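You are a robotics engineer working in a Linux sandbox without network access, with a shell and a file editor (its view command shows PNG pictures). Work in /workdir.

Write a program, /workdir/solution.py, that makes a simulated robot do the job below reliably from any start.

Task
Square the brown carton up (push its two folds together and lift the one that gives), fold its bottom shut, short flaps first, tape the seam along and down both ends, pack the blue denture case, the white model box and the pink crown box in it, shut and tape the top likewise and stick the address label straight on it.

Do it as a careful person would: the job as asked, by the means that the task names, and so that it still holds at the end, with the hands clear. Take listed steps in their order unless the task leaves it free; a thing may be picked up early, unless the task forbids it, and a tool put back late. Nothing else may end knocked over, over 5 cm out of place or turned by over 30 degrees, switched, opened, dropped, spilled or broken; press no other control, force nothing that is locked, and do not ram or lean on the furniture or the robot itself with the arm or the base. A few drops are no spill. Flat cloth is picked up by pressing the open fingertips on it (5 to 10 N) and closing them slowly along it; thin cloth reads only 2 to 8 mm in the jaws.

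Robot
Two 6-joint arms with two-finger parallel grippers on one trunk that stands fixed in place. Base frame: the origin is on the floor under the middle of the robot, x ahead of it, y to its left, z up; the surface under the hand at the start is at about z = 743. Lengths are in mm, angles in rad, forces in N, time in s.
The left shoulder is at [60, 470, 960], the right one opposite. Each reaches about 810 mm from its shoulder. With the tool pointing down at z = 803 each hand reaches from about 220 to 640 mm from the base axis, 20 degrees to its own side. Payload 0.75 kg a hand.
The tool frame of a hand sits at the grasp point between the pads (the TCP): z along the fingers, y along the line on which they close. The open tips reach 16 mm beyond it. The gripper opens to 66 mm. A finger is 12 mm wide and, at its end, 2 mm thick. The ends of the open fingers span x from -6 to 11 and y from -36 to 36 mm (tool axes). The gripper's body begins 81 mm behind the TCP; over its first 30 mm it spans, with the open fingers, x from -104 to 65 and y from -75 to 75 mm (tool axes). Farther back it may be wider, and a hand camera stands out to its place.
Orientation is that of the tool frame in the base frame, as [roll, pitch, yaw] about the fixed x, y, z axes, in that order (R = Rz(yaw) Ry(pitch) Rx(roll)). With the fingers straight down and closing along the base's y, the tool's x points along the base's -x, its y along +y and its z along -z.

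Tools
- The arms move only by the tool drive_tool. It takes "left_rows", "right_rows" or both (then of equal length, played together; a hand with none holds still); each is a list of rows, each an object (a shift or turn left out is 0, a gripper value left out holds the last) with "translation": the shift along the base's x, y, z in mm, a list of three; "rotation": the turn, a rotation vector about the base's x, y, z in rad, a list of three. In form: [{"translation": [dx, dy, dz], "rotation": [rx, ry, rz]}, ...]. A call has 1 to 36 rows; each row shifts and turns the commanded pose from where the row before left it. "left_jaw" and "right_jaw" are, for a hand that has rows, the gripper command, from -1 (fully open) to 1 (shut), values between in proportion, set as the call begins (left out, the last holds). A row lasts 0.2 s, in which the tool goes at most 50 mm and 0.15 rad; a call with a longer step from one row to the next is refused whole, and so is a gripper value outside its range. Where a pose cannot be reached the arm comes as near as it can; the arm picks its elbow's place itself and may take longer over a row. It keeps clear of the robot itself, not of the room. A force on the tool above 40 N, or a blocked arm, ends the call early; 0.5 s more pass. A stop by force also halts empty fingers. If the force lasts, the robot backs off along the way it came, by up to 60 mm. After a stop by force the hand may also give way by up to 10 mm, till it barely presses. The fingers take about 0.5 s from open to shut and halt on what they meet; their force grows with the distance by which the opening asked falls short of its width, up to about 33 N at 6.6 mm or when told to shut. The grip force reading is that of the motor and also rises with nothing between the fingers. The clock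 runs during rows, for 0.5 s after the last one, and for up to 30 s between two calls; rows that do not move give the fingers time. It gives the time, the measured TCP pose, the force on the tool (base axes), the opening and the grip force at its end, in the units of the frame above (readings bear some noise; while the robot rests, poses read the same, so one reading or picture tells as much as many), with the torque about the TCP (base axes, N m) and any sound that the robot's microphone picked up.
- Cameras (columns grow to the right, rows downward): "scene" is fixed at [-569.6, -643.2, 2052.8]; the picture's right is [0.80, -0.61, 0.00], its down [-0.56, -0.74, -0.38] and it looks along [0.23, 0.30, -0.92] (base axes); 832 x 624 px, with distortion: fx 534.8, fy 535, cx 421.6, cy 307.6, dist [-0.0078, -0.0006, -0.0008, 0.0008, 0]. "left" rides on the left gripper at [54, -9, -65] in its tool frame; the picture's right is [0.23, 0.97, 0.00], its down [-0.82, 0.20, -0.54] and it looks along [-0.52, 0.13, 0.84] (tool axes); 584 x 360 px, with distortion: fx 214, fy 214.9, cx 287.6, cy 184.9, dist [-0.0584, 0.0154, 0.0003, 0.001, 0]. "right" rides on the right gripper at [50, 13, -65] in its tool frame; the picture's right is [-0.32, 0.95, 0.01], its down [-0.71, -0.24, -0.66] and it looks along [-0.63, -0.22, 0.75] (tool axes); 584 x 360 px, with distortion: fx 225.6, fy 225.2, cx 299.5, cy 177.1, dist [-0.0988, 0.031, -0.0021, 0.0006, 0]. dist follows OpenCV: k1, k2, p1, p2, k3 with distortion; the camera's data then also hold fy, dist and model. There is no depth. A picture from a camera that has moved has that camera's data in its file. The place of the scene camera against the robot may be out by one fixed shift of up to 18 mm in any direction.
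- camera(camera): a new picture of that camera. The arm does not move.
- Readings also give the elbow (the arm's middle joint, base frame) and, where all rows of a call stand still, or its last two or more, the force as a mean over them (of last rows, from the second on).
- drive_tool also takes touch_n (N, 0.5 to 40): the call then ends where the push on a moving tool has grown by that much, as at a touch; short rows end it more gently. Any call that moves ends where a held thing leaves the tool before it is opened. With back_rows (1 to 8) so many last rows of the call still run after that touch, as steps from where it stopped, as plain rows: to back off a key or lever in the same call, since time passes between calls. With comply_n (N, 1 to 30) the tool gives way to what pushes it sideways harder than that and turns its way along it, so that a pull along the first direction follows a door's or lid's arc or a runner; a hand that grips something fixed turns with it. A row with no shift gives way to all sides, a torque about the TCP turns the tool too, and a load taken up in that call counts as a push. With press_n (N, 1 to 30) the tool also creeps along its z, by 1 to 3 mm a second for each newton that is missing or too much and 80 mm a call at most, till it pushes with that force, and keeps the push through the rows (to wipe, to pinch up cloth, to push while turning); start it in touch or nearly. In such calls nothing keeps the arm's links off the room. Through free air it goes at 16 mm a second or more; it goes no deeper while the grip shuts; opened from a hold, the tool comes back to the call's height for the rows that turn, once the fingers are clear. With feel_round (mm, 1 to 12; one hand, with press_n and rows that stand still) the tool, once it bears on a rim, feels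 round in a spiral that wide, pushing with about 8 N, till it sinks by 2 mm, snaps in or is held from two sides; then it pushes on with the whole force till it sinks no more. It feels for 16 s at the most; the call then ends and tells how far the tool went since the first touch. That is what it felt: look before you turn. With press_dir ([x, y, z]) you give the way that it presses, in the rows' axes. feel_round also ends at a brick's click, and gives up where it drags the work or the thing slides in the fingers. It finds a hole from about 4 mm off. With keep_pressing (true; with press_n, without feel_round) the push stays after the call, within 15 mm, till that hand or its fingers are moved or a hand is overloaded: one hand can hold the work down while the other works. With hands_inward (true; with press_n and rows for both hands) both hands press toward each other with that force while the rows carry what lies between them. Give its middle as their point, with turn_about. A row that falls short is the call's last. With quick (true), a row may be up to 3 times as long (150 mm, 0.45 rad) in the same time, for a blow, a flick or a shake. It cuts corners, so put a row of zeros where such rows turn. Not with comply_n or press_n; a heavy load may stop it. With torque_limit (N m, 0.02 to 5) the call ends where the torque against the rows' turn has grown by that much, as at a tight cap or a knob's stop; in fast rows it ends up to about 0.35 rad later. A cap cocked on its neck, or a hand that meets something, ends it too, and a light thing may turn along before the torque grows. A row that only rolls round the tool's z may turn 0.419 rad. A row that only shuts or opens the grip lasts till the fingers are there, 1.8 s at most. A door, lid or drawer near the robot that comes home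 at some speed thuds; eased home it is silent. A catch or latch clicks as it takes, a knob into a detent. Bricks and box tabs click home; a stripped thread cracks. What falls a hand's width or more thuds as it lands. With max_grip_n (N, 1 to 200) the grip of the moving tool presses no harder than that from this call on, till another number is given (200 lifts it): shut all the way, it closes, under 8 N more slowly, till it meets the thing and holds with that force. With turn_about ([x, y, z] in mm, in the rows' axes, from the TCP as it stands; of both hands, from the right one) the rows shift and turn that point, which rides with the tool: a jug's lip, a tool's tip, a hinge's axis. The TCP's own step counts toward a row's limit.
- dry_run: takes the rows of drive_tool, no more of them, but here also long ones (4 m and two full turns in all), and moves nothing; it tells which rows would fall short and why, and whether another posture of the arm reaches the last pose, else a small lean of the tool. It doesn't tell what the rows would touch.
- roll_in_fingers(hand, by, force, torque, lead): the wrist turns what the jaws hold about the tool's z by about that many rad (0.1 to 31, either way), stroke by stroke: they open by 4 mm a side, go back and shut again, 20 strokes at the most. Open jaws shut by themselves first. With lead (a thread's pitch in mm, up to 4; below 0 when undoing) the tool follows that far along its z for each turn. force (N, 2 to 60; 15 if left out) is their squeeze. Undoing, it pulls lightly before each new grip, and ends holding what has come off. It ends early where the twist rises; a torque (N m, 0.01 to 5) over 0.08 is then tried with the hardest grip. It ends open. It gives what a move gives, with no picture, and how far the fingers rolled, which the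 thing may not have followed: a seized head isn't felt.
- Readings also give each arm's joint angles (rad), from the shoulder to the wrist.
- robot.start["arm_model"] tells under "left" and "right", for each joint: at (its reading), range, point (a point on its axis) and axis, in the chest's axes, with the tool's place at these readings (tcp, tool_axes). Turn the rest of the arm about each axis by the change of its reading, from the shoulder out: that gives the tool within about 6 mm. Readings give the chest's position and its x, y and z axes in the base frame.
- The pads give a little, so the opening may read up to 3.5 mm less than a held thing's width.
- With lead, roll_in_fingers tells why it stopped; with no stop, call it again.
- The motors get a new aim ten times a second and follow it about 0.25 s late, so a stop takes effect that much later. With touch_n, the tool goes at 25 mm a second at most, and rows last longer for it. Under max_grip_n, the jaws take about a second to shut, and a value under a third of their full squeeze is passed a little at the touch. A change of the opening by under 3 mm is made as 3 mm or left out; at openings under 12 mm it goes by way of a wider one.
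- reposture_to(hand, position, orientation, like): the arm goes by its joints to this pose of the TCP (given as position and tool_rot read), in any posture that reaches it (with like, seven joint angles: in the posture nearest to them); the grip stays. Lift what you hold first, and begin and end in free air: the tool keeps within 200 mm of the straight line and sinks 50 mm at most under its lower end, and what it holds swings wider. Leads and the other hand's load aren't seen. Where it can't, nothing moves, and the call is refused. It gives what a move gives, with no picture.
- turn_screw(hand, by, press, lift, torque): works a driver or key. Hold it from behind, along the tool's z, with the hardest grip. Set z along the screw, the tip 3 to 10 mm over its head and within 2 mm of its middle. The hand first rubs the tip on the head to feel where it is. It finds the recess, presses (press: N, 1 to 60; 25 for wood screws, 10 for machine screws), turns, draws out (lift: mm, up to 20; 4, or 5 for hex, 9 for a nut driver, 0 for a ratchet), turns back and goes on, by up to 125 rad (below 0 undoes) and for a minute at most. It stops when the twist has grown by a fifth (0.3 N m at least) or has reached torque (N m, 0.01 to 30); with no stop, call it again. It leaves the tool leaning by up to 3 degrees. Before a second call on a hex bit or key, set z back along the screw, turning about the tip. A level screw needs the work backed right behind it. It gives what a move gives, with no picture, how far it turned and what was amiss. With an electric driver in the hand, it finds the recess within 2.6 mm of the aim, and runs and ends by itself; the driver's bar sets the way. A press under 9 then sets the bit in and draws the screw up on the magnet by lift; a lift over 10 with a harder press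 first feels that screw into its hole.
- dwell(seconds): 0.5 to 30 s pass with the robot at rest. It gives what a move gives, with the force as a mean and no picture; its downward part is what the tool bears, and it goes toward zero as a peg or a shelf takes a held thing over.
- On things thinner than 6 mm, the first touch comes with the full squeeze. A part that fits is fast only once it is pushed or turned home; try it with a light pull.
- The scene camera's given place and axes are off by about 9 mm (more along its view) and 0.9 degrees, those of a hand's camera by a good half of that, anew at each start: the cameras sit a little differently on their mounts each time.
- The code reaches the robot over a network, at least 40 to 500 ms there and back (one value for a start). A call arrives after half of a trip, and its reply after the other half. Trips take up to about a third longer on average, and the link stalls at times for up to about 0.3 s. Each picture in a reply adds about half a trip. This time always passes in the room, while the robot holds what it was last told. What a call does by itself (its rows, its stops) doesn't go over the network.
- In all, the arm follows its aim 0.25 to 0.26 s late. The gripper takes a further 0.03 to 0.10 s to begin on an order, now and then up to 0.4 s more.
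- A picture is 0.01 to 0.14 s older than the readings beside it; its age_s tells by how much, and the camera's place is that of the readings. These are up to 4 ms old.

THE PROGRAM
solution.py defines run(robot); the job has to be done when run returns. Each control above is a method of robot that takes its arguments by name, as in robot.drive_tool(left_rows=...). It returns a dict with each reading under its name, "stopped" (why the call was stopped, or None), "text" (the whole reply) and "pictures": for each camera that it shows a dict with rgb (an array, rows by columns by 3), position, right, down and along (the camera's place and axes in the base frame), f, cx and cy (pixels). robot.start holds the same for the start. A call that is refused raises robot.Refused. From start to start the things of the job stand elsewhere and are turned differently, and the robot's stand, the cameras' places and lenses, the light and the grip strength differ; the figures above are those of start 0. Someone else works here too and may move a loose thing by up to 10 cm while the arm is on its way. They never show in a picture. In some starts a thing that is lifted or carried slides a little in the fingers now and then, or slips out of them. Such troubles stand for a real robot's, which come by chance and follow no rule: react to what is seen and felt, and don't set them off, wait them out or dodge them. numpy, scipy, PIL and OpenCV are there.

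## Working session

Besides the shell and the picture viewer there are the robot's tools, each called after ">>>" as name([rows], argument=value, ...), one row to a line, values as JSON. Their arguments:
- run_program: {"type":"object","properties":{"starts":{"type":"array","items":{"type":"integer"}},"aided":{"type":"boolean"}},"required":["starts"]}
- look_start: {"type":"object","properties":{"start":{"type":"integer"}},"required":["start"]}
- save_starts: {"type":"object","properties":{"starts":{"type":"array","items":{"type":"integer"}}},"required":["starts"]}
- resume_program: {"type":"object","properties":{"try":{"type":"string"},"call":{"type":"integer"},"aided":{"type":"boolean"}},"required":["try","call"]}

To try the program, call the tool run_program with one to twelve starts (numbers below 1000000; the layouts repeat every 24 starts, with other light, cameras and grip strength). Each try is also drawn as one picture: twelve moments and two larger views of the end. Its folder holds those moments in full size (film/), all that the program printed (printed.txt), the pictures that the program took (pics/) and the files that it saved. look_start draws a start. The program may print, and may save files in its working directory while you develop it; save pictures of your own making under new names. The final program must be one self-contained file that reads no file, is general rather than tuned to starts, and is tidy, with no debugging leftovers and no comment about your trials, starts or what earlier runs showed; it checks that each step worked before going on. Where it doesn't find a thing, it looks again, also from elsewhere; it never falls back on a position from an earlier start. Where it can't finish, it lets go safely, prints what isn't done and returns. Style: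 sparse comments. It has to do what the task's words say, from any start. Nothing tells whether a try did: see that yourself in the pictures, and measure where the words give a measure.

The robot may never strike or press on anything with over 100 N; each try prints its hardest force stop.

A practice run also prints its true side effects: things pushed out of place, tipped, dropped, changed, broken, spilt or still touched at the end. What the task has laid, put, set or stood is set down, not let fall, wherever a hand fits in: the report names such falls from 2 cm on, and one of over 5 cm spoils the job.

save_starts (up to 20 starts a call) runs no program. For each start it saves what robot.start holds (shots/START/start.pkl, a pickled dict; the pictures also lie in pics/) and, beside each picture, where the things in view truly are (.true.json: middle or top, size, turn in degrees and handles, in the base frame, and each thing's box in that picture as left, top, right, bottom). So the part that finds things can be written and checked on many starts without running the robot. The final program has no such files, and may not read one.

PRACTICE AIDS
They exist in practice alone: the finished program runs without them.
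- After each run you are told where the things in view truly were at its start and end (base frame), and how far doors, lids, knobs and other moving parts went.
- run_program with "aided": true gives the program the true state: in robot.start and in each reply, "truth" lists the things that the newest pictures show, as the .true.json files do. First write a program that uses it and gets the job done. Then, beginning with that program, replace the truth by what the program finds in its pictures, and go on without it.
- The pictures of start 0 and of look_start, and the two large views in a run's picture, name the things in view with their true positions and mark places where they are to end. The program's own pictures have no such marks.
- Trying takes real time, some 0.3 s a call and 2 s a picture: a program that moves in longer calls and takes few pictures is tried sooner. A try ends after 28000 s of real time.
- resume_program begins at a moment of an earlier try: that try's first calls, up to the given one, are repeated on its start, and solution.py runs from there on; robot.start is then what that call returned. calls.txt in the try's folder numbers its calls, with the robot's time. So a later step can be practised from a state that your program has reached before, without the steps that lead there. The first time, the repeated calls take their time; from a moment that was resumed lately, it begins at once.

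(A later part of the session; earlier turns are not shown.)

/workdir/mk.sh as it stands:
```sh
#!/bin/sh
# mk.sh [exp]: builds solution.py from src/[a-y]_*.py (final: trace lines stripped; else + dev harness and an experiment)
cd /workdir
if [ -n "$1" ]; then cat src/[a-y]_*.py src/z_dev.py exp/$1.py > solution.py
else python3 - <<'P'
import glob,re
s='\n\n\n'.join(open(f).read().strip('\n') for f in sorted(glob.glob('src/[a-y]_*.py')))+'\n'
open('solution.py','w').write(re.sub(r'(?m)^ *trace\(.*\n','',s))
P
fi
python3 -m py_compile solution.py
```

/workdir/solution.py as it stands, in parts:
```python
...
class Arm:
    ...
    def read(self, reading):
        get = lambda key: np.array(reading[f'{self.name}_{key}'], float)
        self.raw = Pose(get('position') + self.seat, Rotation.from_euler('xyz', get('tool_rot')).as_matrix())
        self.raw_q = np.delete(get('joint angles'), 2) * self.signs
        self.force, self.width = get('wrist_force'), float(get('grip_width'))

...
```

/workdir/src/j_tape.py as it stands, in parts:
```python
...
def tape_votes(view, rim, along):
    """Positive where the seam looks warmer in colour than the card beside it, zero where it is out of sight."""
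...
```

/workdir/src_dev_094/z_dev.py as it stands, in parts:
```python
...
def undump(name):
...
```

```bash
cd /workdir && export OMP_NUM_THREADS=1 && cat > t21.py <<'EOF'
# offline check of tape_votes on dumped views
exec(open('t1.py').read())
along = np.array([s for s in range(-144, 145, 4) if not 96 < abs(s) < 112])
for names in (('v437','v440','v443'),('v344','v347','v350')):
    views=[]
    for n in names:
        job,v,T=undump(f'runs/092_start112/{n}.pkl'); views+=v
    print(sum(tape_votes(v,job.carton.rim,along) for v in views).round(1).tolist())
EOF
python3 t21.py; ./mk.sh; cp solution.py final_096.py
```

```text
[0.3, 0.3, 0.3, 0.3, 0.3, 0.4, 0.4, 0.4, 0.4, 0.8, 1.1, 1.1, 1.1, 1.1, 1.2, 1.3, 1.2, 1.3, 1.3, 1.3, 1.3, 1.3, 1.3, 1.3, 1.3, 1.3, 1.3, 1.3, 1.3, 1.3, 1.3, 1.3, 1.3, 1.3, 1.3, 1.3, 1.3, 1.3, 1.4, 1.4, 1.4, 1.4, 1.4, 1.4, 1.4, 1.4, 1.4, 1.4, 1.4, 1.4, 1.4, 1.4, 1.4, 1.4, 1.4, 1.4, 1.4, 1.2, 0.4, 0.4, 0.4, 0.4, 0.4, 0.4, 0.3, 0.3, 0.3]
[-0.1, -0.1, -0.1, -0.1, -0.1, -0.1, -0.1, -0.1, -0.1, -0.3, -0.3, -0.3, -0.3, -0.3, -0.3, -0.3, -0.2, -0.2, -0.2, -0.2, -0.2, -0.2, -0.2, -0.2, -0.2, -0.2, -0.2, -0.2, -0.2, -0.2, -0.2, -0.2, -0.2, -0.2, -0.2, -0.2, -0.2, -0.1, 0.2, 0.5, 0.7, 0.7, 0.7, 0.7, 0.7, 0.7, 0.7, 0.7, 0.7, 0.7, 0.7, 0.7, 0.7, 0.7, 0.7, 0.7, 0.7, 0.7, 0.0, 0.0, 0.0, 0.0, 0.0, 0.0, 0.0, 0.0, 0.0]
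```

>>> run_program(starts=[224,225,226,227,228,229,230,231,232,233,234,235])

```text
start 224: the program ran to its end; ended at 952 s after 460 calls; force stops 0; side effects: none; picture: runs/096_start224/film.png
truly, at the start (base frame, mm): brown carton middle [405.0, -24.0, 736.0], turned -99.0 degrees; blue denture case middle [485.0, 178.0, 755.0], turned 63.0 degrees; brown carton inside top [366.0, -18.0, 808.0], turned -99.0 degrees; white model box middle [387.0, 190.0, 758.0], turned 83.0 degrees; pink crown box middle [571.0, -89.0, 747.0], turned -140.0 degrees; address label middle [641.0, 130.0, 810.0], turned -93.0 degrees; brown carton back bottom flap middle [303.0, -149.0, 745.0], turned to 0.0 degrees (shut 90.0, open 0.0); brown carton front bottom flap middle [324.0, -11.0, 736.0], turned to 0.0 degrees (shut 90.0, open 0.0); brown carton left bottom flap middle [333.0, 18.0, 743.0], turned to 0.0 degrees (shut 90.0, open 0.0); brown carton back wall middle [383.0, -162.0, 745.0], turned to 178.0 degrees (shut 90.0, open 0.0); brown carton left wall middle [409.0, 6.0, 743.0], turned to 2.0 degrees (shut 90.0, open 0.0); brown carton back top flap middle [464.0, -174.0, 745.0], turned to 0.0 degrees (shut 90.0, open 0.0); brown carton left top flap middle [486.0, -6.0, 743.0], turned to 0.0 degrees (shut 90.0, open 0.0); new pink lower denture middle [558.0, 366.0, 744.0], turned -153.0 degrees; brown carton front top flap middle [485.0, -36.0, 736.0], turned to 0.0 degrees (shut 90.0, open 0.0); label feeder middle [667.0, 128.0, 772.0], turned -93.0 degrees
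truly, at the end (base frame, mm): brown carton middle [313.0, -133.0, 851.0], turned -88.0 degrees; blue denture case middle [485.0, 178.0, 755.0], turned 63.0 degrees; brown carton inside top [385.0, -131.0, 891.0], turned -88.0 degrees; white model box middle [387.0, 190.0, 758.0], turned 83.0 degrees; pink crown box middle [571.0, -89.0, 747.0], turned -140.0 degrees; address label middle [641.0, 130.0, 810.0], turned -93.0 degrees; white felt cone middle [254.0, -483.0, 759.0], turned 63.0 degrees; black brush wheel middle [344.0, -467.0, 740.0], turned 117.0 degrees; blue felt cone middle [230.0, -425.0, 751.0], turned 40.0 degrees; yellow mop wheel middle [323.0, -553.0, 740.0], turned 64.0 degrees; brown carton right wall middle [388.0, -233.0, 851.0], turned to 89.9 degrees (shut 90.0, open 0.0); brown carton right bottom flap middle [387.0, -198.0, 893.0], turned to 90.0 degrees (shut 90.0, open 0.0); grey felt cone middle [207.0, -591.0, 755.0], turned 42.0 degrees; red tape gun middle [412.0, -347.0, 763.0], turned 20.0 degrees; orange towel middle [335.0, -699.0, 756.0], its own corners [[294.0, -611.0, 787.0], [212.0, -717.0, 763.0], [436.0, -812.0, 769.0], [496.0, -674.0, 774.0]], 38% lying open; brown carton right top flap middle [388.0, -233.0, 774.0], turned to 0.0 degrees (shut 90.0, open 0.0)
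truly, parts that move: brown carton back bottom flap turns from 90 (shut) to 0 (open) degrees: 0 at the start, 0 to 90.3 on the way, 90.3 at the end; brown carton front bottom flap turns from 90 (shut) to 0 (open) degrees: 0 at the start, 0 to 90.3 on the way, 90.3 at the end; brown carton left bottom flap turns from 90 (shut) to 0 (open) degrees: 0 at the start, 0 to 104.6 on the way, 90 at the end; brown carton back wall turns from 90 (shut) to 0 (open) degrees: 178 at the start, 45 to 178 on the way, 90.1 at the end; brown carton left wall turns from 90 (shut) to 0 (open) degrees: 2 at the start, 2 to 135 on the way, 89.9 at the end; brown carton back top flap turns from 90 (shut) to 0 (open) degrees: 0 at the start, -1 to 1.8 on the way, 0.8 at the end; brown carton left top flap turns from 90 (shut) to 0 (open) degrees: 0 at the start, 0 to 0 on the way, -0 at the end; brown carton front top flap turns from 90 (shut) to 0 (open) degrees: 0 at the start, -0.9 to 2.4 on the way, 0.6 at the end
Setback: the work is out of reach of the right arm.
Setback: the work is out of reach of the right arm.
Setback: the work is out of reach of the right arm.
Setback: the work is out of reach of the right arm.
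Stopped: the carton does not turn over. Not done: pack the three things, fold the top shut, tape the top, stick the label on.

start 225: the program ran to its end; ended at 2133 s after 1080 calls; force stops 0; side effects: none; picture: runs/096_start225/film.png
truly, at the start (base frame, mm): brown carton middle [402.0, -114.0, 751.0], turned -24.0 degrees; blue denture case middle [553.0, 39.0, 770.0], turned -166.0 degrees; brown carton inside top [386.0, -150.0, 823.0], turned -24.0 degrees; white model box middle [387.0, 162.0, 773.0], turned 4.0 degrees; pink crown box middle [563.0, 177.0, 762.0], turned 41.0 degrees; address label middle [669.0, 135.0, 825.0], turned -97.0 degrees; brown carton left top flap middle [406.0, -31.0, 758.0], turned to 0.0 degrees (shut 90.0, open 0.0); brown carton left bottom flap middle [343.0, -173.0, 758.0], turned to 0.0 degrees (shut 90.0, open 0.0); brown carton left wall middle [374.0, -102.0, 758.0], turned to 2.0 degrees (shut 90.0, open 0.0); brown carton front top flap middle [435.0, -40.0, 751.0], turned to 0.0 degrees (shut 90.0, open 0.0); brown carton front bottom flap middle [369.0, -189.0, 751.0], turned to 0.0 degrees (shut 90.0, open 0.0); brown carton back bottom flap middle [496.0, -246.0, 760.0], turned to 0.0 degrees (shut 90.0, open 0.0); brown carton back wall middle [529.0, -171.0, 760.0], turned to 178.0 degrees (shut 90.0, open 0.0); brown carton back top flap middle [563.0, -97.0, 760.0], turned to 0.0 degrees (shut 90.0, open 0.0); new pink lower denture middle [565.0, 329.0, 759.0], turned -122.0 degrees; red tape gun middle [497.0, -382.0, 779.0], turned 25.0 degrees
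truly, at the end (base frame, mm): brown carton middle [433.0, -180.0, 797.0], turned -88.0 degrees; address label middle [384.0, -183.0, 845.0], turned -178.0 degrees; blue felt cone middle [304.0, -529.0, 767.0], turned 99.0 degrees; white felt cone middle [230.0, -523.0, 775.0], turned 98.0 degrees; grey felt cone middle [254.0, -582.0, 771.0], turned 80.0 degrees; black brush wheel middle [367.0, -532.0, 756.0], turned 89.0 degrees; yellow mop wheel middle [322.0, -584.0, 756.0], turned 80.0 degrees; brown carton right top flap middle [362.0, -249.0, 839.0], turned to 90.0 degrees (shut 90.0, open 0.0); brown carton right wall middle [364.0, -285.0, 797.0], turned to 89.3 degrees (shut 90.0, open 0.0); brass thumb nut middle [599.0, 418.0, 863.0], turned -157.0 degrees; brown carton back top flap middle [325.0, -185.0, 843.0], turned to 90.3 degrees (shut 90.0, open 0.0); red tape gun middle [492.0, -383.0, 779.0], turned 25.0 degrees; brown carton front top flap middle [397.0, -181.0, 843.0], turned to 90.3 degrees (shut 90.0, open 0.0); orange towel middle [352.0, -730.0, 771.0], its own corners [[264.0, -680.0, 787.0], [229.0, -752.0, 798.0], [459.0, -829.0, 811.0], [497.0, -649.0, 791.0]], 38% lying open; white felt wheel middle [531.0, -516.0, 756.0], turned 93.0 degrees; blue upper cast middle [623.0, 486.0, 841.0], turned -157.0 degrees
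truly, parts that move: brown carton left top flap turns from 90 (shut) to 0 (open) degrees: 0 at the start, 0 to 103.4 on the way, 90 at the end; brown carton left bottom flap turns from 90 (shut) to 0 (open) degrees: 0 at the start, 0 to 102.2 on the way, 89.7 at the end; brown carton left wall turns from 90 (shut) to 0 (open) degrees: 2 at the start, 2 to 135 on the way, 89.3 at the end; brown carton front top flap turns from 90 (shut) to 0 (open) degrees: 0 at the start, -1 to 90.3 on the way, 90.3 at the end; brown carton front bottom flap turns from 90 (shut) to 0 (open) degrees: 0 at the start, -0.1 to 90.3 on the way, 90 at the end; brown carton back bottom flap turns from 90 (shut) to 0 (open) degrees: 0 at the start, -0.1 to 90.3 on the way, 90 at the end; brown carton back wall turns from 90 (shut) to 0 (open) degrees: 178 at the start, 45 to 178 on the way, 90.7 at the end; brown carton back top flap turns from 90 (shut) to 0 (open) degrees: 0 at the start, -1.3 to 90.3 on the way, 90.3 at the end
Setback: the white model box is not where it was.
Setback: a finger has landed on the pink crown box.

start 226: the program ran to its end; ended at 653 s after 332 calls; force stops 0; side effects: wj carton is still touched; picture: runs/096_start226/film.png
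truly, at the start (base frame, mm): brown carton middle [435.0, 3.0, 732.0], turned -58.0 degrees; blue denture case middle [470.0, 315.0, 748.0], turned 81.0 degrees; brown carton inside top [401.0, -18.0, 804.0], turned -58.0 degrees; white model box middle [346.0, 183.0, 752.0], turned 146.0 degrees; pink crown box middle [483.0, 221.0, 742.0], turned 80.0 degrees; address label middle [595.0, 197.0, 805.0], turned -59.0 degrees; brown carton left bottom flap middle [353.0, -12.0, 738.0], turned to 0.0 degrees (shut 90.0, open 0.0); brown carton front bottom flap middle [365.0, -40.0, 732.0], turned to 0.0 degrees (shut 90.0, open 0.0); brown carton left wall middle [419.0, 29.0, 738.0], turned to 2.0 degrees (shut 90.0, open 0.0); brown carton back bottom flap middle [439.0, -159.0, 741.0], turned to 0.0 degrees (shut 90.0, open 0.0); new pink lower denture middle [409.0, 446.0, 740.0], turned -110.0 degrees; brown carton back wall middle [508.0, -116.0, 741.0], turned to 178.0 degrees (shut 90.0, open 0.0); brown carton left top flap middle [484.0, 70.0, 738.0], turned to 0.0 degrees (shut 90.0, open 0.0); brass thumb nut middle [484.0, 576.0, 852.0], turned -63.0 degrees; brown carton front top flap middle [504.0, 46.0, 732.0], turned to 0.0 degrees (shut 90.0, open 0.0); blue upper cast middle [409.0, 597.0, 828.0], turned -63.0 degrees
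truly, at the end (base frame, mm): brown carton middle [212.0, -62.0, 836.0], turned -111.0 degrees; brown carton inside top [272.0, -89.0, 884.0], turned -111.0 degrees; white model box middle [346.0, 183.0, 752.0], turned 146.0 degrees; pink crown box middle [483.0, 221.0, 742.0], turned 80.0 degrees; address label middle [595.0, 197.0, 805.0], turned -59.0 degrees; blue upper cast middle [409.0, 597.0, 828.0], turned -63.0 degrees; brass thumb nut middle [484.0, 576.0, 852.0], turned -63.0 degrees; articulator top plate middle [429.0, 607.0, 848.0], turned -63.0 degrees; pink upper denture middle [404.0, 594.0, 801.0], turned -63.0 degrees; cracked brown lower denture middle [404.0, 594.0, 782.0], turned -63.0 degrees; blue felt cone middle [385.0, -443.0, 747.0], turned 122.0 degrees; grey felt cone middle [393.0, -523.0, 751.0], turned 108.0 degrees; white felt cone middle [418.0, -478.0, 755.0], turned 99.0 degrees; new pink lower denture middle [409.0, 446.0, 740.0], turned -110.0 degrees; articulator frame middle [420.0, 602.0, 793.0], turned -63.0 degrees; yellow mop wheel middle [463.0, -510.0, 736.0], turned 100.0 degrees
truly, parts that move: brown carton left bottom flap turns from 90 (shut) to 0 (open) degrees: 0 at the start, 0 to 103.8 on the way, 86.1 at the end; brown carton front bottom flap turns from 90 (shut) to 0 (open) degrees: 0 at the start, 0 to 90 on the way, 44 at the end; brown carton left wall turns from 90 (shut) to 0 (open) degrees: 2 at the start, 2 to 135 on the way, 89.9 at the end; brown carton back bottom flap turns from 90 (shut) to 0 (open) degrees: 0 at the start, 0 to 87.6 on the way, 42.9 at the end; brown carton back wall turns from 90 (shut) to 0 (open) degrees: 178 at the start, 45 to 178 on the way, 90.1 at the end; brown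 carton left top flap turns from 90 (shut) to 0 (open) degrees: 0 at the start, 0 to 0 on the way, 0 at the end; brown carton front top flap turns from 90 (shut) to 0 (open) degrees: 0 at the start, -0.6 to 3.8 on the way, 1.3 at the end; brown carton back top flap turns from 90 (shut) to 0 (open) degrees: 0 at the start, -1.8 to 1.5 on the way, -1.1 at the end
Setback: a thing has slipped out of the right hand.
Stopped: the carton is not to be seen. Not done: tape the bottom, pack the three things, fold the top shut, tape the top, stick the label on.

start 227: the program ran to its end; ended at 2067 s after 937 calls; force stops 0; side effects: none; picture: runs/096_start227/film.png
truly, at the start (base frame, mm): brown carton middle [361.0, -178.0, 747.0], turned -36.0 degrees; blue denture case middle [324.0, 50.0, 764.0], turned -115.0 degrees; brown carton inside top [338.0, -210.0, 819.0], turned -36.0 degrees; white model box middle [457.0, -37.0, 766.0], turned -96.0 degrees; pink crown box middle [394.0, 22.0, 757.0], turned -102.0 degrees; address label middle [596.0, -44.0, 820.0], turned -100.0 degrees; brown carton back bottom flap middle [426.0, -326.0, 756.0], turned to 0.0 degrees (shut 90.0, open 0.0); brown carton front bottom flap middle [313.0, -244.0, 747.0], turned to 0.0 degrees (shut 90.0, open 0.0); brown carton left bottom flap middle [291.0, -223.0, 753.0], turned to 0.0 degrees (shut 90.0, open 0.0); brown carton right bottom flap middle [453.0, -341.0, 749.0], turned to -0.0 degrees (shut 90.0, open 0.0); brown carton back wall middle [474.0, -260.0, 756.0], turned to 178.0 degrees (shut 90.0, open 0.0); brown carton left wall middle [337.0, -161.0, 753.0], turned to 2.0 degrees (shut 90.0, open 0.0); red tape gun middle [350.0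, -521.0, 774.0], turned 1.0 degrees; brown carton back top flap middle [522.0, -195.0, 756.0], turned to 0.0 degrees (shut 90.0, open 0.0); brown carton left top flap middle [382.0, -98.0, 753.0], turned to 0.0 degrees (shut 90.0, open 0.0); brown carton front top flap middle [409.0, -112.0, 747.0], turned to 0.0 degrees (shut 90.0, open 0.0)
truly, at the end (base frame, mm): brown carton middle [447.0, -166.0, 792.0], turned -92.0 degrees; address label middle [397.0, -167.0, 840.0], turned 177.0 degrees; red tape gun middle [347.0, -525.0, 774.0], turned 2.0 degrees; brass thumb nut middle [549.0, 404.0, 860.0], turned -71.0 degrees; blue upper cast middle [514.0, 340.0, 838.0], turned -71.0 degrees; brown carton right top flap middle [373.0, -231.0, 834.0], turned to 89.9 degrees (shut 90.0, open 0.0); black brush wheel middle [257.0, -628.0, 751.0], turned 111.0 degrees; blue felt cone middle [194.0, -617.0, 761.0], turned 100.0 degrees; articulator top plate middle [534.0, 347.0, 856.0], turned -71.0 degrees; brown carton right wall middle [372.0, -267.0, 793.0], turned to 89.3 degrees (shut 90.0, open 0.0); brown carton back top flap middle [339.0, -165.0, 838.0], turned to 90.2 degrees (shut 90.0, open 0.0); articulator frame middle [525.0, 343.0, 805.0], turned -71.0 degrees; brown carton front top flap middle [411.0, -165.0, 838.0], turned to 90.2 degrees (shut 90.0, open 0.0); white felt cone middle [191.0, -739.0, 769.0], turned 124.0 degrees; red scrap tray middle [566.0, 553.0, 756.0], turned -57.0 degrees; brown carton back wall middle [303.0, -164.0, 793.0], turned to 90.7 degrees (shut 90.0, open 0.0)
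truly, parts that move: brown carton back bottom flap turns from 90 (shut) to 0 (open) degrees: 0 at the start, -0.9 to 90.3 on the way, 90 at the end; brown carton front bottom flap turns from 90 (shut) to 0 (open) degrees: 0 at the start, -0.4 to 90.2 on the way, 90 at the end; brown carton left bottom flap turns from 90 (shut) to 0 (open) degrees: 0 at the start, 0 to 101.2 on the way, 89.7 at the end; brown carton right bottom flap turns from 90 (shut) to 0 (open) degrees: -0 at the start, -0 to 105.9 on the way, 89.7 at the end; brown carton back wall turns from 90 (shut) to 0 (open) degrees: 178 at the start, 45 to 178 on the way, 90.7 at the end; brown carton left wall turns from 90 (shut) to 0 (open) degrees: 2 at the start, 2 to 135 on the way, 89.3 at the end; brown carton back top flap turns from 90 (shut) to 0 (open) degrees: 0 at the start, -1.7 to 90.2 on the way, 90.2 at the end; brown carton left top flap turns from 90 (shut) to 0 (open) degrees: 0 at the start, 0 to 100.9 on the way, 89.9 at the end

start 228: the program ran to its end; ended at 2323 s after 1134 calls; force stops 0; side effects: none; picture: runs/096_start228/film.png
truly, at the start (base frame, mm): brown carton middle [368.0, -175.0, 743.0], turned -96.0 degrees; blue denture case middle [336.0, 65.0, 761.0], turned 77.0 degrees; brown carton inside top [329.0, -171.0, 815.0], turned -96.0 degrees; white model box middle [419.0, 30.0, 764.0], turned -26.0 degrees; pink crown box middle [536.0, -181.0, 754.0], turned -62.0 degrees; address label middle [528.0, -30.0, 817.0], turned -87.0 degrees; brown carton back wall middle [353.0, -314.0, 752.0], turned to 178.0 degrees (shut 90.0, open 0.0); brown carton left wall middle [371.0, -145.0, 749.0], turned to 2.0 degrees (shut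 90.0, open 0.0); brown carton back bottom flap middle [272.0, -305.0, 752.0], turned to 0.0 degrees (shut 90.0, open 0.0); brown carton front bottom flap middle [287.0, -166.0, 743.0], turned to 0.0 degrees (shut 90.0, open 0.0); brown carton left bottom flap middle [294.0, -137.0, 749.0], turned to 0.0 degrees (shut 90.0, open 0.0); label feeder middle [554.0, -28.0, 779.0], turned -87.0 degrees; brown carton back top flap middle [434.0, -323.0, 752.0], turned to 0.0 degrees (shut 90.0, open 0.0); brown carton front top flap middle [449.0, -184.0, 743.0], turned to 0.0 degrees (shut 90.0, open 0.0); brown carton left top flap middle [448.0, -154.0, 749.0], turned to 0.0 degrees (shut 90.0, open 0.0); new pink lower denture middle [537.0, 214.0, 751.0], turned -70.0 degrees
truly, at the end (base frame, mm): brown carton middle [449.0, -176.0, 789.0], turned -95.0 degrees; address label middle [404.0, -172.0, 836.0], turned 175.0 degrees; blue felt cone middle [239.0, -567.0, 758.0], turned 79.0 degrees; brown carton right top flap middle [372.0, -238.0, 831.0], turned to 89.9 degrees (shut 90.0, open 0.0); red tape gun middle [438.0, -564.0, 770.0], turned -19.0 degrees; black brush wheel middle [297.0, -627.0, 747.0], turned 78.0 degrees; brown carton right wall middle [370.0, -273.0, 789.0], turned to 89.2 degrees (shut 90.0, open 0.0); white felt cone middle [183.0, -618.0, 766.0], turned 72.0 degrees; yellow mop wheel middle [292.0, -703.0, 747.0], turned 107.0 degrees; brown carton back top flap middle [342.0, -170.0, 834.0], turned to 90.2 degrees (shut 90.0, open 0.0); grey felt cone middle [198.0, -710.0, 762.0], turned 78.0 degrees; brass thumb nut middle [576.0, 296.0, 858.0], turned -150.0 degrees; blue upper cast middle [593.0, 368.0, 835.0], turned -151.0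 degrees; brown carton front top flap middle [414.0, -174.0, 834.0], turned to 90.3 degrees (shut 90.0, open 0.0); pink upper denture middle [590.0, 373.0, 809.0], turned -150.0 degrees; articulator top plate middle [603.0, 349.0, 853.0], turned -150.0 degrees
truly, parts that move: brown carton back wall turns from 90 (shut) to 0 (open) degrees: 178 at the start, 45 to 178 on the way, 90.8 at the end; brown carton left wall turns from 90 (shut) to 0 (open) degrees: 2 at the start, 2 to 135 on the way, 89.2 at the end; brown carton back bottom flap turns from 90 (shut) to 0 (open) degrees: 0 at the start, -0.2 to 90.4 on the way, 90 at the end; brown carton front bottom flap turns from 90 (shut) to 0 (open) degrees: 0 at the start, 0 to 90.3 on the way, 90 at the end; brown carton left bottom flap turns from 90 (shut) to 0 (open) degrees: 0 at the start, 0 to 109.5 on the way, 89.7 at the end; brown carton back top flap turns from 90 (shut) to 0 (open) degrees: 0 at the start, -1.1 to 90.3 on the way, 90.2 at the end; brown carton front top flap turns from 90 (shut) to 0 (open) degrees: 0 at the start, -1.3 to 90.4 on the way, 90.3 at the end; brown carton left top flap turns from 90 (shut) to 0 (open) degrees: 0 at the start, 0 to 103.9 on the way, 89.9 at the end

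start 229: the program ran to its end; ended at 1448 s after 764 calls; force stops 0; side effects: none; picture: runs/096_start229/film.png
truly, at the start (base frame, mm): brown carton middle [396.0, -99.0, 744.0], turned -95.0 degrees; blue denture case middle [324.0, 156.0, 762.0], turned -49.0 degrees; brown carton inside top [356.0, -96.0, 816.0], turned -95.0 degrees; white model box middle [588.0, -5.0, 764.0], turned 161.0 degrees; pink crown box middle [394.0, 100.0, 754.0], turned 79.0 degrees; address label middle [599.0, 110.0, 818.0], turned -95.0 degrees; brown carton left bottom flap middle [321.0, -63.0, 751.0], turned to 0.0 degrees (shut 90.0, open 0.0); brown carton left wall middle [398.0, -69.0, 751.0], turned to 2.0 degrees (shut 90.0, open 0.0); brown carton front bottom flap middle [315.0, -93.0, 744.0], turned to 0.0 degrees (shut 90.0, open 0.0); brown carton back bottom flap middle [303.0, -232.0, 753.0], turned to 0.0 degrees (shut 90.0, open 0.0); brown carton back wall middle [385.0, -239.0, 753.0], turned to 178.0 degrees (shut 90.0, open 0.0); brown carton right bottom flap middle [305.0, -262.0, 747.0], turned to -0.0 degrees (shut 90.0, open 0.0); brown carton left top flap middle [476.0, -75.0, 751.0], turned to 0.0 degrees (shut 90.0, open 0.0); new pink lower denture middle [464.0, 309.0, 753.0], turned -82.0 degrees; brown carton right wall middle [382.0, -269.0, 747.0], turned to 2.0 degrees (shut 90.0, open 0.0); brown carton front top flap middle [477.0, -106.0, 744.0], turned to 0.0 degrees (shut 90.0, open 0.0)
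truly, at the end (base frame, mm): brown carton middle [431.0, -148.0, 790.0], turned -69.0 degrees; blue denture case middle [363.0, -131.0, 770.0], turned 21.0 degrees; white model box middle [363.0, 62.0, 764.0], turned 71.0 degrees; pink crown box middle [385.0, -127.0, 801.0], turned 21.0 degrees; address label middle [599.0, 110.0, 818.0], turned -95.0 degrees; brown carton right top flap middle [400.0, -269.0, 867.0], turned to 0.0 degrees (shut 90.0, open 0.0); blue felt cone middle [257.0, -499.0, 758.0], turned 60.0 degrees; blue upper cast middle [510.0, 475.0, 840.0], turned -89.0 degrees; red tape gun middle [398.0, -446.0, 771.0], turned -19.0 degrees; black brush wheel middle [328.0, -527.0, 748.0], turned 72.0 degrees; pink upper denture middle [504.0, 475.0, 813.0], turned -88.0 degrees; white felt cone middle [292.0, -601.0, 766.0], turned 142.0 degrees; articulator top plate middle [533.0, 476.0, 858.0], turned -88.0 degrees; brass thumb nut middle [565.0, 528.0, 863.0], turned -88.0 degrees; brown carton back top flap middle [298.0, -199.0, 871.0], turned to 1.1 degrees (shut 90.0, open 0.0); grey felt cone middle [245.0, -613.0, 762.0], turned 97.0 degrees
truly, parts that move: brown carton left bottom flap turns from 90 (shut) to 0 (open) degrees: 0 at the start, 0 to 114 on the way, 89.8 at the end; brown carton left wall turns from 90 (shut) to 0 (open) degrees: 2 at the start, 2 to 135 on the way, 89.8 at the end; brown carton front bottom flap turns from 90 (shut) to 0 (open) degrees: 0 at the start, 0 to 90.2 on the way, 90.1 at the end; brown carton back bottom flap turns from 90 (shut) to 0 (open) degrees: 0 at the start, 0 to 90.4 on the way, 90.1 at the end; brown carton back wall turns from 90 (shut) to 0 (open) degrees: 178 at the start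, 45 to 178 on the way, 90.2 at the end; brown carton right bottom flap turns from 90 (shut) to 0 (open) degrees: -0 at the start, -0 to 104.4 on the way, 89.8 at the end; brown carton left top flap turns from 90 (shut) to 0 (open) degrees: 0 at the start, 0 to 0 on the way, -0 at the end; brown carton right wall turns from 90 (shut) to 0 (open) degrees: 2 at the start, 2 to 135 on the way, 89.8 at the end
Setback: a thing has slipped out of the left hand.
Setback: the white model box is out of reach.
Setback: the white model box is out of reach.
Setback: the white model box is out of reach.
Setback: the white model box is out of reach.
Setback: the white model box is out of reach.
Setback: the white model box is out of reach.
Setback: the white model box is out of reach.
Setback: the white model box is out of reach.
Setback: the white model box is out of reach.
Setback: the white model box is out of reach.
Stopped: the boxes do not get into the carton. Not done: pack the three things, fold the top shut, tape the top, stick the label on.

start 230: the program ran to its end; ended at 2268 s after 1121 calls; force stops 0; side effects: none; picture: runs/096_start230/film.png
truly, at the start (base frame, mm): brown carton middle [375.0, -84.0, 739.0], turned -71.0 degrees; blue denture case middle [284.0, 166.0, 756.0], turned -71.0 degrees; brown carton inside top [337.0, -97.0, 811.0], turned -71.0 degrees; white model box middle [403.0, 158.0, 760.0], turned 54.0 degrees; pink crown box middle [381.0, 52.0, 750.0], turned -152.0 degrees; address label middle [513.0, 159.0, 813.0], turned -86.0 degrees; brown carton left bottom flap middle [292.0, -81.0, 745.0], turned to 0.0 degrees (shut 90.0, open 0.0); brown carton left wall middle [365.0, -55.0, 745.0], turned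 to 2.0 degrees (shut 90.0, open 0.0); brown carton front bottom flap middle [298.0, -111.0, 739.0], turned to 0.0 degrees (shut 90.0, open 0.0); brown carton back bottom flap middle [344.0, -243.0, 748.0], turned to 0.0 degrees (shut 90.0, open 0.0); brown carton back wall middle [421.0, -216.0, 748.0], turned to 178.0 degrees (shut 90.0, open 0.0); brown carton left top flap middle [438.0, -30.0, 745.0], turned to 0.0 degrees (shut 90.0, open 0.0); brown carton front top flap middle [451.0, -57.0, 739.0], turned to 0.0 degrees (shut 90.0, open 0.0); brown carton right bottom flap middle [358.0, -270.0, 742.0], turned to -0.0 degrees (shut 90.0, open 0.0); brown carton right wall middle [431.0, -244.0, 742.0], turned to 2.0 degrees (shut 90.0, open 0.0); brown carton back top flap middle [498.0, -189.0, 748.0], turned to 0.0 degrees (shut 90.0, open 0.0)
truly, at the end (base frame, mm): brown carton middle [449.0, -95.0, 785.0], turned -89.0 degrees; address label middle [398.0, -98.0, 832.0], turned -179.0 degrees; brass thumb nut middle [429.0, 584.0, 851.0], turned -59.0 degrees; articulator top plate middle [426.0, 525.0, 847.0], turned -59.0 degrees; brass thumb nut middle [479.0, 500.0, 851.0], turned -59.0 degrees; blue felt cone middle [374.0, -504.0, 754.0], turned 127.0 degrees; white felt cone middle [406.0, -551.0, 762.0], turned 82.0 degrees; new pink lower denture middle [398.0, 378.0, 747.0], turned -82.0 degrees; black brush wheel middle [446.0, -496.0, 743.0], turned 104.0 degrees; grey felt cone middle [393.0, -643.0, 758.0], turned 55.0 degrees; red tape gun middle [483.0, -378.0, 766.0], turned 4.0 degrees; yellow mop wheel middle [469.0, -600.0, 743.0], turned 88.0 degrees; red scrap tray middle [367.0, 700.0, 748.0], turned -114.0 degrees; brown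 carton right top flap middle [379.0, -164.0, 827.0], turned to 89.9 degrees (shut 90.0, open 0.0); brown carton right wall middle [380.0, -200.0, 785.0], turned to 89.1 degrees (shut 90.0, open 0.0); brown carton back top flap middle [342.0, -100.0, 830.0], turned to 90.1 degrees (shut 90.0, open 0.0)
truly, parts that move: brown carton left bottom flap turns from 90 (shut) to 0 (open) degrees: 0 at the start, 0 to 103.5 on the way, 89.7 at the end; brown carton left wall turns from 90 (shut) to 0 (open) degrees: 2 at the start, 2 to 135 on the way, 89.1 at the end; brown carton front bottom flap turns from 90 (shut) to 0 (open) degrees: 0 at the start, -0.5 to 90.2 on the way, 90 at the end; brown carton back bottom flap turns from 90 (shut) to 0 (open) degrees: 0 at the start, -0.8 to 90.4 on the way, 90 at the end; brown carton back wall turns from 90 (shut) to 0 (open) degrees: 178 at the start, 45 to 178 on the way, 90.9 at the end; brown carton left top flap turns from 90 (shut) to 0 (open) degrees: 0 at the start, 0 to 99.4 on the way, 89.9 at the end; brown carton front top flap turns from 90 (shut) to 0 (open) degrees: 0 at the start, -0.6 to 90.4 on the way, 90.2 at the end; brown carton right bottom flap turns from 90 (shut) to 0 (open) degrees: -0 at the start, -0 to 106.8 on the way, 89.7 at the end

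start 231: the program ran to its end; ended at 1590 s after 890 calls; force stops 0; side effects: none; picture: runs/096_start231/film.png
truly, at the start (base frame, mm): blue denture case middle [344.0, 216.0, 749.0], turned -64.0 degrees; brown carton inside top [336.0, -3.0, 804.0], turned -69.0 degrees; white model box middle [245.0, 269.0, 753.0], turned 13.0 degrees; pink crown box middle [466.0, 278.0, 743.0], turned -89.0 degrees; address label middle [588.0, 301.0, 805.0], turned -80.0 degrees; brass thumb nut middle [425.0, 577.0, 843.0], turned -84.0 degrees; new pink lower denture middle [378.0, 449.0, 740.0], turned -129.0 degrees; articulator top plate middle [388.0, 621.0, 839.0], turned -84.0 degrees; blue upper cast middle [367.0, 619.0, 821.0], turned -84.0 degrees; pink upper denture middle [362.0, 618.0, 796.0], turned -84.0 degrees; brass thumb nut middle [414.0, 673.0, 843.0], turned -84.0 degrees; cracked brown lower denture middle [362.0, 618.0, 778.0], turned -84.0 degrees; label feeder middle [614.0, 305.0, 768.0], turned -80.0 degrees; brown carton left bottom flap middle [290.0, 12.0, 738.0], turned to 0.0 degrees (shut 90.0, open 0.0); brown carton front bottom flap middle [297.0, -18.0, 732.0], turned to 0.0 degrees (shut 90.0, open 0.0); brown carton left wall middle [362.0, 40.0, 738.0], turned to 2.0 degrees (shut 90.0, open 0.0)
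truly, at the end (base frame, mm): brown carton middle [447.0, -110.0, 778.0], turned -91.0 degrees; address label middle [395.0, -111.0, 825.0], turned 179.0 degrees; white felt cone middle [371.0, -464.0, 755.0], turned 141.0 degrees; new pink lower denture middle [378.0, 449.0, 740.0], turned -129.0 degrees; grey felt cone middle [404.0, -566.0, 751.0], turned 118.0 degrees; blue felt cone middle [429.0, -423.0, 747.0], turned 143.0 degrees; articulator frame middle [378.0, 620.0, 789.0], turned -84.0 degrees; black brush wheel middle [486.0, -413.0, 736.0], turned 98.0 degrees; brown carton right top flap middle [374.0, -176.0, 819.0], turned to 90.0 degrees (shut 90.0, open 0.0); brown carton right wall middle [374.0, -212.0, 778.0], turned to 89.2 degrees (shut 90.0, open 0.0); yellow mop wheel middle [524.0, -491.0, 736.0], turned 98.0 degrees; red tape gun middle [501.0, -287.0, 759.0], turned 11.0 degrees; orange towel middle [557.0, -620.0, 752.0], its own corners [[487.0, -554.0, 784.0], [454.0, -681.0, 766.0], [688.0, -691.0, 768.0], [677.0, -530.0, 779.0]], 36% lying open; brown carton back top flap middle [339.0, -110.0, 823.0], turned to 90.3 degrees (shut 90.0, open 0.0); steel tray middle [562.0, -620.0, 741.0], turned -78.0 degrees
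truly, parts that move: brown carton left bottom flap turns from 90 (shut) to 0 (open) degrees: 0 at the start, 0 to 113.6 on the way, 89.7 at the end; brown carton front bottom flap turns from 90 (shut) to 0 (open) degrees: 0 at the start, 0 to 90.3 on the way, 90 at the end; brown carton left wall turns from 90 (shut) to 0 (open) degrees: 2 at the start, 2 to 135 on the way, 89.2 at the end; brown carton left top flap turns from 90 (shut) to 0 (open) degrees: 0 at the start, 0 to 104.3 on the way, 90 at the end; brown carton front top flap turns from 90 (shut) to 0 (open) degrees: 0 at the start, -0.6 to 90.4 on the way, 90.3 at the end; brown carton back bottom flap turns from 90 (shut) to 0 (open) degrees: 0 at the start, -0.1 to 90.3 on the way, 90 at the end; brown carton right bottom flap turns from 90 (shut) to 0 (open) degrees: -0 at the start, -0 to 104.6 on the way, 89.7 at the end; brown carton back wall turns from 90 (shut) to 0 (open) degrees: 178 at the start, 45 to 178 on the way, 90.8 at the end

start 232: the program ran to its end; ended at 1722 s after 896 calls; force stops 0; side effects: none; picture: runs/096_start232/film.png
truly, at the start (base frame, mm): brown carton middle [394.0, -145.0, 749.0], turned -85.0 degrees; blue denture case middle [353.0, 67.0, 766.0], turned -87.0 degrees; brown carton inside top [354.0, -149.0, 821.0], turned -85.0 degrees; white model box middle [448.0, 70.0, 770.0], turned -159.0 degrees; pink crown box middle [371.0, -17.0, 760.0], turned 180.0 degrees; address label middle [628.0, 91.0, 823.0], turned -108.0 degrees; brown carton left bottom flap middle [314.0, -122.0, 756.0], turned to 0.0 degrees (shut 90.0, open 0.0); brown carton front bottom flap middle [313.0, -152.0, 749.0], turned to 0.0 degrees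 (shut 90.0, open 0.0); brown carton left wall middle [391.0, -115.0, 756.0], turned to 2.0 degrees (shut 90.0, open 0.0); brown carton back bottom flap middle [324.0, -291.0, 758.0], turned to 0.0 degrees (shut 90.0, open 0.0); brown carton back wall middle [405.0, -285.0, 758.0], turned to 178.0 degrees (shut 90.0, open 0.0); brown carton left top flap middle [468.0, -109.0, 756.0], turned to 0.0 degrees (shut 90.0, open 0.0); brown carton front top flap middle [475.0, -138.0, 749.0], turned to 0.0 degrees (shut 90.0, open 0.0); brown carton right wall middle [408.0, -315.0, 752.0], turned to 2.0 degrees (shut 90.0, open 0.0); brown carton back top flap middle [486.0, -278.0, 758.0], turned to 0.0 degrees (shut 90.0, open 0.0); new pink lower denture middle [457.0, 290.0, 757.0], turned -136.0 degrees
truly, at the end (base frame, mm): brown carton middle [447.0, -129.0, 795.0], turned -90.0 degrees; address label middle [398.0, -129.0, 843.0], turned -180.0 degrees; blue upper cast middle [443.0, 438.0, 841.0], turned -81.0 degrees; brass thumb nut middle [489.0, 495.0, 864.0], turned -81.0 degrees; articulator top plate middle [465.0, 440.0, 860.0], turned -81.0 degrees; pink upper denture middle [438.0, 436.0, 816.0], turned -81.0 degrees; brass thumb nut middle [505.0, 396.0, 864.0], turned -81.0 degrees; cracked brown lower denture middle [438.0, 436.0, 797.0], turned -81.0 degrees; blue felt cone middle [399.0, -548.0, 764.0], turned 46.0 degrees; articulator frame middle [455.0, 439.0, 808.0], turned -81.0 degrees; white felt cone middle [375.0, -647.0, 771.0], turned 83.0 degrees; black brush wheel middle [462.0, -575.0, 753.0], turned 72.0 degrees; red scrap tray middle [443.0, 613.0, 758.0], turned -125.0 degrees; red tape gun middle [510.0, -467.0, 777.0],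 turned -9.0 degrees; brown carton right top flap middle [376.0, -196.0, 837.0], turned to 90.0 degrees (shut 90.0, open 0.0); brown carton right wall middle [376.0, -232.0, 795.0], turned to 89.4 degrees (shut 90.0, open 0.0)
truly, parts that move: brown carton left bottom flap turns from 90 (shut) to 0 (open) degrees: 0 at the start, 0 to 105.3 on the way, 89.7 at the end; brown carton front bottom flap turns from 90 (shut) to 0 (open) degrees: 0 at the start, 0 to 90.4 on the way, 90 at the end; brown carton left wall turns from 90 (shut) to 0 (open) degrees: 2 at the start, 2 to 135 on the way, 89.4 at the end; brown carton back bottom flap turns from 90 (shut) to 0 (open) degrees: 0 at the start, 0 to 90.4 on the way, 90 at the end; brown carton back wall turns from 90 (shut) to 0 (open) degrees: 178 at the start, 45 to 178 on the way, 90.6 at the end; brown carton left top flap turns from 90 (shut) to 0 (open) degrees: 0 at the start, 0 to 105.3 on the way, 90 at the end; brown carton front top flap turns from 90 (shut) to 0 (open) degrees: 0 at the start, -1.2 to 90.3 on the way, 90.3 at the end; brown carton right wall turns from 90 (shut) to 0 (open) degrees: 2 at the start, 2 to 135 on the way, 89.4 at the end

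start 233: the program ran to its end; ended at 2002 s after 1015 calls; force stops 0; side effects: none; picture: runs/096_start233/film.png
truly, at the start (base frame, mm): brown carton middle [456.0, -133.0, 736.0], turned -96.0 degrees; blue denture case middle [456.0, 142.0, 754.0], turned 13.0 degrees; brown carton inside top [417.0, -129.0, 807.0], turned -96.0 degrees; white model box middle [323.0, 106.0, 757.0], turned 2.0 degrees; pink crown box middle [459.0, 41.0, 746.0], turned -126.0 degrees; address label middle [571.0, 59.0, 809.0], turned -74.0 degrees; brown carton left bottom flap middle [382.0, -95.0, 742.0], turned to 0.0 degrees (shut 90.0, open 0.0); brown carton front bottom flap middle [375.0, -124.0, 736.0], turned to 0.0 degrees (shut 90.0, open 0.0); brown carton back bottom flap middle [360.0, -263.0, 744.0], turned to 0.0 degrees (shut 90.0, open 0.0); new pink lower denture middle [471.0, 300.0, 743.0], turned -137.0 degrees; brown carton left wall middle [459.0, -103.0, 742.0], turned to 2.0 degrees (shut 90.0, open 0.0); label feeder middle [596.0, 66.0, 771.0], turned -74.0 degrees; brown carton right bottom flap middle [361.0, -294.0, 738.0], turned to -0.0 degrees (shut 90.0, open 0.0); brown carton back wall middle [441.0, -272.0, 744.0], turned to 178.0 degrees (shut 90.0, open 0.0); brown carton left top flap middle [536.0, -111.0, 742.0], turned to 0.0 degrees (shut 90.0, open 0.0); brown carton front top flap middle [537.0, -141.0, 736.0], turned to 0.0 degrees (shut 90.0, open 0.0)
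truly, at the end (base frame, mm): brown carton middle [458.0, -149.0, 781.0], turned -92.0 degrees; address label middle [408.0, -149.0, 829.0], turned 177.0 degrees; blue felt cone middle [322.0, -563.0, 751.0], turned 78.0 degrees; white felt cone middle [280.0, -608.0, 758.0], turned 126.0 degrees; pink upper denture middle [498.0, 450.0, 801.0], turned -46.0 degrees; black brush wheel middle [388.0, -531.0, 740.0], turned 125.0 degrees; cracked brown lower denture middle [498.0, 450.0, 783.0], turned -46.0 degrees; grey felt cone middle [291.0, -665.0, 754.0], turned 53.0 degrees; red tape gun middle [484.0, -434.0, 763.0], turned -36.0 degrees; brown carton right top flap middle [384.0, -214.0, 823.0], turned to 90.0 degrees (shut 90.0, open 0.0); brown carton right wall middle [383.0, -249.0, 781.0], turned to 89.6 degrees (shut 90.0, open 0.0); articulator frame middle [510.0, 462.0, 794.0], turned -46.0 degrees; yellow mop wheel middle [403.0, -657.0, 740.0], turned 85.0 degrees; brown carton back top flap middle [350.0, -147.0, 827.0], turned to 90.3 degrees (shut 90.0, open 0.0); brown carton front top flap middle [422.0, -148.0, 827.0], turned to 90.3 degrees (shut 90.0, open 0.0); brown carton back wall middle [314.0, -146.0, 781.0], turned to 90.4 degrees (shut 90.0, open 0.0)
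truly, parts that move: brown carton left bottom flap turns from 90 (shut) to 0 (open) degrees: 0 at the start, 0 to 116.8 on the way, 89.7 at the end; brown carton front bottom flap turns from 90 (shut) to 0 (open) degrees: 0 at the start, -0.2 to 90.3 on the way, 90 at the end; brown carton back bottom flap turns from 90 (shut) to 0 (open) degrees: 0 at the start, 0 to 90.3 on the way, 90 at the end; brown carton left wall turns from 90 (shut) to 0 (open) degrees: 2 at the start, 2 to 135 on the way, 89.6 at the end; brown carton right bottom flap turns from 90 (shut) to 0 (open) degrees: -0 at the start, -1.6 to 91.6 on the way, 89.7 at the end; brown carton back wall turns from 90 (shut) to 0 (open) degrees: 178 at the start, 45 to 178 on the way, 90.4 at the end; brown carton left top flap turns from 90 (shut) to 0 (open) degrees: 0 at the start, 0 to 101.9 on the way, 90 at the end; brown carton front top flap turns from 90 (shut) to 0 (open) degrees: 0 at the start, -0.6 to 90.3 on the way, 90.3 at the end

start 234: the program ran to its end; ended at 2269 s after 1245 calls; force stops 0; side effects: none; picture: runs/096_start234/film.png
truly, at the start (base frame, mm): brown carton middle [334.0, -60.0, 745.0], turned -90.0 degrees; blue denture case middle [317.0, 208.0, 763.0], turned 6.0 degrees; brown carton inside top [294.0, -60.0, 817.0], turned -90.0 degrees; white model box middle [407.0, 152.0, 767.0], turned -106.0 degrees; pink crown box middle [550.0, 4.0, 756.0], turned -110.0 degrees; address label middle [624.0, 180.0, 818.0], turned -94.0 degrees; brown carton back wall middle [334.0, -200.0, 754.0], turned to 178.0 degrees (shut 90.0, open 0.0); brown carton back bottom flap middle [253.0, -200.0, 754.0], turned to 0.0 degrees (shut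 90.0, open 0.0); brown carton left wall middle [334.0, -30.0, 751.0], turned to 2.0 degrees (shut 90.0, open 0.0); brown carton back top flap middle [415.0, -200.0, 754.0], turned to 0.0 degrees (shut 90.0, open 0.0); brown carton front bottom flap middle [253.0, -60.0, 745.0], turned to 0.0 degrees (shut 90.0, open 0.0); brown carton left bottom flap middle [257.0, -30.0, 751.0], turned to 0.0 degrees (shut 90.0, open 0.0); brown carton front top flap middle [415.0, -60.0, 745.0], turned to 0.0 degrees (shut 90.0, open 0.0); brown carton left top flap middle [411.0, -30.0, 751.0], turned to 0.0 degrees (shut 90.0, open 0.0); new pink lower denture middle [457.0, 400.0, 753.0], turned -99.0 degrees; blue upper cast middle [477.0, 539.0, 842.0], turned -92.0 degrees
truly, at the end (base frame, mm): brown carton middle [446.0, -128.0, 791.0], turned -91.0 degrees; address label middle [395.0, -128.0, 838.0], turned 179.0 degrees; white felt cone middle [264.0, -522.0, 767.0], turned 93.0 degrees; blue felt cone middle [272.0, -454.0, 759.0], turned 139.0 degrees; pink upper denture middle [471.0, 539.0, 815.0], turned -92.0 degrees; yellow mop wheel middle [323.0, -529.0, 749.0], turned 98.0 degrees; grey felt cone middle [291.0, -584.0, 763.0], turned 84.0 degrees; cracked brown lower denture middle [471.0, 539.0, 795.0], turned -92.0 degrees; black brush wheel middle [391.0, -474.0, 749.0], turned 124.0 degrees; new pink lower denture middle [457.0, 400.0, 753.0], turned -99.0 degrees; articulator frame middle [489.0, 539.0, 807.0], turned -92.0 degrees; red tape gun middle [483.0, -375.0, 772.0], turned 8.0 degrees; brown carton right top flap middle [373.0, -194.0, 832.0], turned to 90.0 degrees (shut 90.0, open 0.0); brown carton right wall middle [373.0, -230.0,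 791.0], turned to 89.4 degrees (shut 90.0, open 0.0); orange towel middle [422.0, -706.0, 764.0], its own corners [[351.0, -641.0, 766.0], [313.0, -745.0, 799.0], [566.0, -793.0, 778.0], [537.0, -629.0, 750.0]], 36% lying open; steel tray middle [420.0, -706.0, 754.0], turned -91.0 degrees
truly, parts that move: brown carton back wall turns from 90 (shut) to 0 (open) degrees: 178 at the start, 45 to 178 on the way, 90.6 at the end; brown carton back bottom flap turns from 90 (shut) to 0 (open) degrees: 0 at the start, 0 to 90.3 on the way, 90 at the end; brown carton left wall turns from 90 (shut) to 0 (open) degrees: 2 at the start, 2 to 135 on the way, 89.4 at the end; brown carton back top flap turns from 90 (shut) to 0 (open) degrees: 0 at the start, -1.3 to 90.3 on the way, 90.3 at the end; brown carton front bottom flap turns from 90 (shut) to 0 (open) degrees: 0 at the start, 0 to 90.3 on the way, 90 at the end; brown carton left bottom flap turns from 90 (shut) to 0 (open) degrees: 0 at the start, 0 to 103 on the way, 89.7 at the end; brown carton front top flap turns from 90 (shut) to 0 (open) degrees: 0 at the start, -1.6 to 90.4 on the way, 90.3 at the end; brown carton left top flap turns from 90 (shut) to 0 (open) degrees: 0 at the start, 0 to 99.7 on the way, 90 at the end

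start 235: the program ran to its end; ended at 2000 s after 991 calls; force stops 0; side effects: none; picture: runs/096_start235/film.png
truly, at the start (base frame, mm): brown carton middle [418.0, -67.0, 744.0], turned -51.0 degrees; blue denture case middle [302.0, 126.0, 762.0], turned 101.0 degrees; brown carton inside top [387.0, -92.0, 816.0], turned -51.0 degrees; white model box middle [392.0, 160.0, 766.0], turned -10.0 degrees; pink crown box middle [489.0, 236.0, 755.0], turned 5.0 degrees; address label middle [649.0, 194.0, 818.0], turned -55.0 degrees; brown carton front bottom flap middle [355.0, -118.0, 744.0], turned to 0.0 degrees (shut 90.0, open 0.0); brown carton left bottom flap middle [339.0, -92.0, 750.0], turned to 0.0 degrees (shut 90.0, open 0.0); brown carton back bottom flap middle [443.0, -227.0, 753.0], turned to 0.0 degrees (shut 90.0, open 0.0); brown carton left wall middle [399.0, -43.0, 750.0], turned to 2.0 degrees (shut 90.0, open 0.0); brown carton back wall middle [506.0, -176.0, 753.0], turned to 178.0 degrees (shut 90.0, open 0.0); brown carton right bottom flap middle [465.0, -248.0, 747.0], turned to -0.0 degrees (shut 90.0, open 0.0); brown carton right wall middle [525.0, -199.0, 747.0], turned to 2.0 degrees (shut 90.0, open 0.0); brown carton front top flap middle [481.0, -16.0, 744.0], turned to 0.0 degrees (shut 90.0, open 0.0); brown carton left top flap middle [459.0, 5.0, 750.0], turned to 0.0 degrees (shut 90.0, open 0.0); new pink lower denture middle [396.0, 347.0, 752.0], turned -132.0 degrees
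truly, at the end (base frame, mm): brown carton middle [466.0, -128.0, 790.0], turned -89.0 degrees; address label middle [414.0, -134.0, 837.0], turned -180.0 degrees; blue upper cast middle [386.0, 521.0, 838.0], turned -73.0 degrees; articulator top plate middle [407.0, 527.0, 857.0], turned -72.0 degrees; brass thumb nut middle [455.0, 489.0, 861.0], turned -72.0 degrees; brass thumb nut middle [424.0, 586.0, 861.0], turned -72.0 degrees; pink upper denture middle [381.0, 519.0, 812.0], turned -72.0 degrees; cracked brown lower denture middle [381.0, 519.0, 793.0], turned -72.0 degrees; articulator frame middle [398.0, 524.0, 804.0], turned -72.0 degrees; blue felt cone middle [429.0, -498.0, 758.0], turned 63.0 degrees; white felt cone middle [435.0, -592.0, 766.0], turned 90.0 degrees; new pink lower denture middle [396.0, 347.0, 752.0], turned -132.0 degrees; black brush wheel middle [496.0, -483.0, 748.0], turned 98.0 degrees; grey felt cone middle [477.0, -617.0, 762.0], turned 103.0 degrees; brown carton right top flap middle [395.0, -196.0, 832.0], turned to 90.0 degrees (shut 90.0, open 0.0); brown carton right wall middle [395.0, -231.0, 790.0], turned to 89.2 degrees (shut 90.0, open 0.0)
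truly, parts that move: brown carton front bottom flap turns from 90 (shut) to 0 (open) degrees: 0 at the start, -0.6 to 90.3 on the way, 90 at the end; brown carton left bottom flap turns from 90 (shut) to 0 (open) degrees: 0 at the start, 0 to 116.7 on the way, 89.7 at the end; brown carton back bottom flap turns from 90 (shut) to 0 (open) degrees: 0 at the start, -0.3 to 90.3 on the way, 90 at the end; brown carton left wall turns from 90 (shut) to 0 (open) degrees: 2 at the start, 2 to 135 on the way, 89.2 at the end; brown carton back wall turns from 90 (shut) to 0 (open) degrees: 178 at the start, 45 to 178 on the way, 90.8 at the end; brown carton right bottom flap turns from 90 (shut) to 0 (open) degrees: -0 at the start, -0 to 91.6 on the way, 89.7 at the end; brown carton right wall turns from 90 (shut) to 0 (open) degrees: 2 at the start, 2 to 135 on the way, 89.2 at the end; brown carton front top flap turns from 90 (shut) to 0 (open) degrees: 0 at the start, 0 to 90.4 on the way, 90.3 at the end
```

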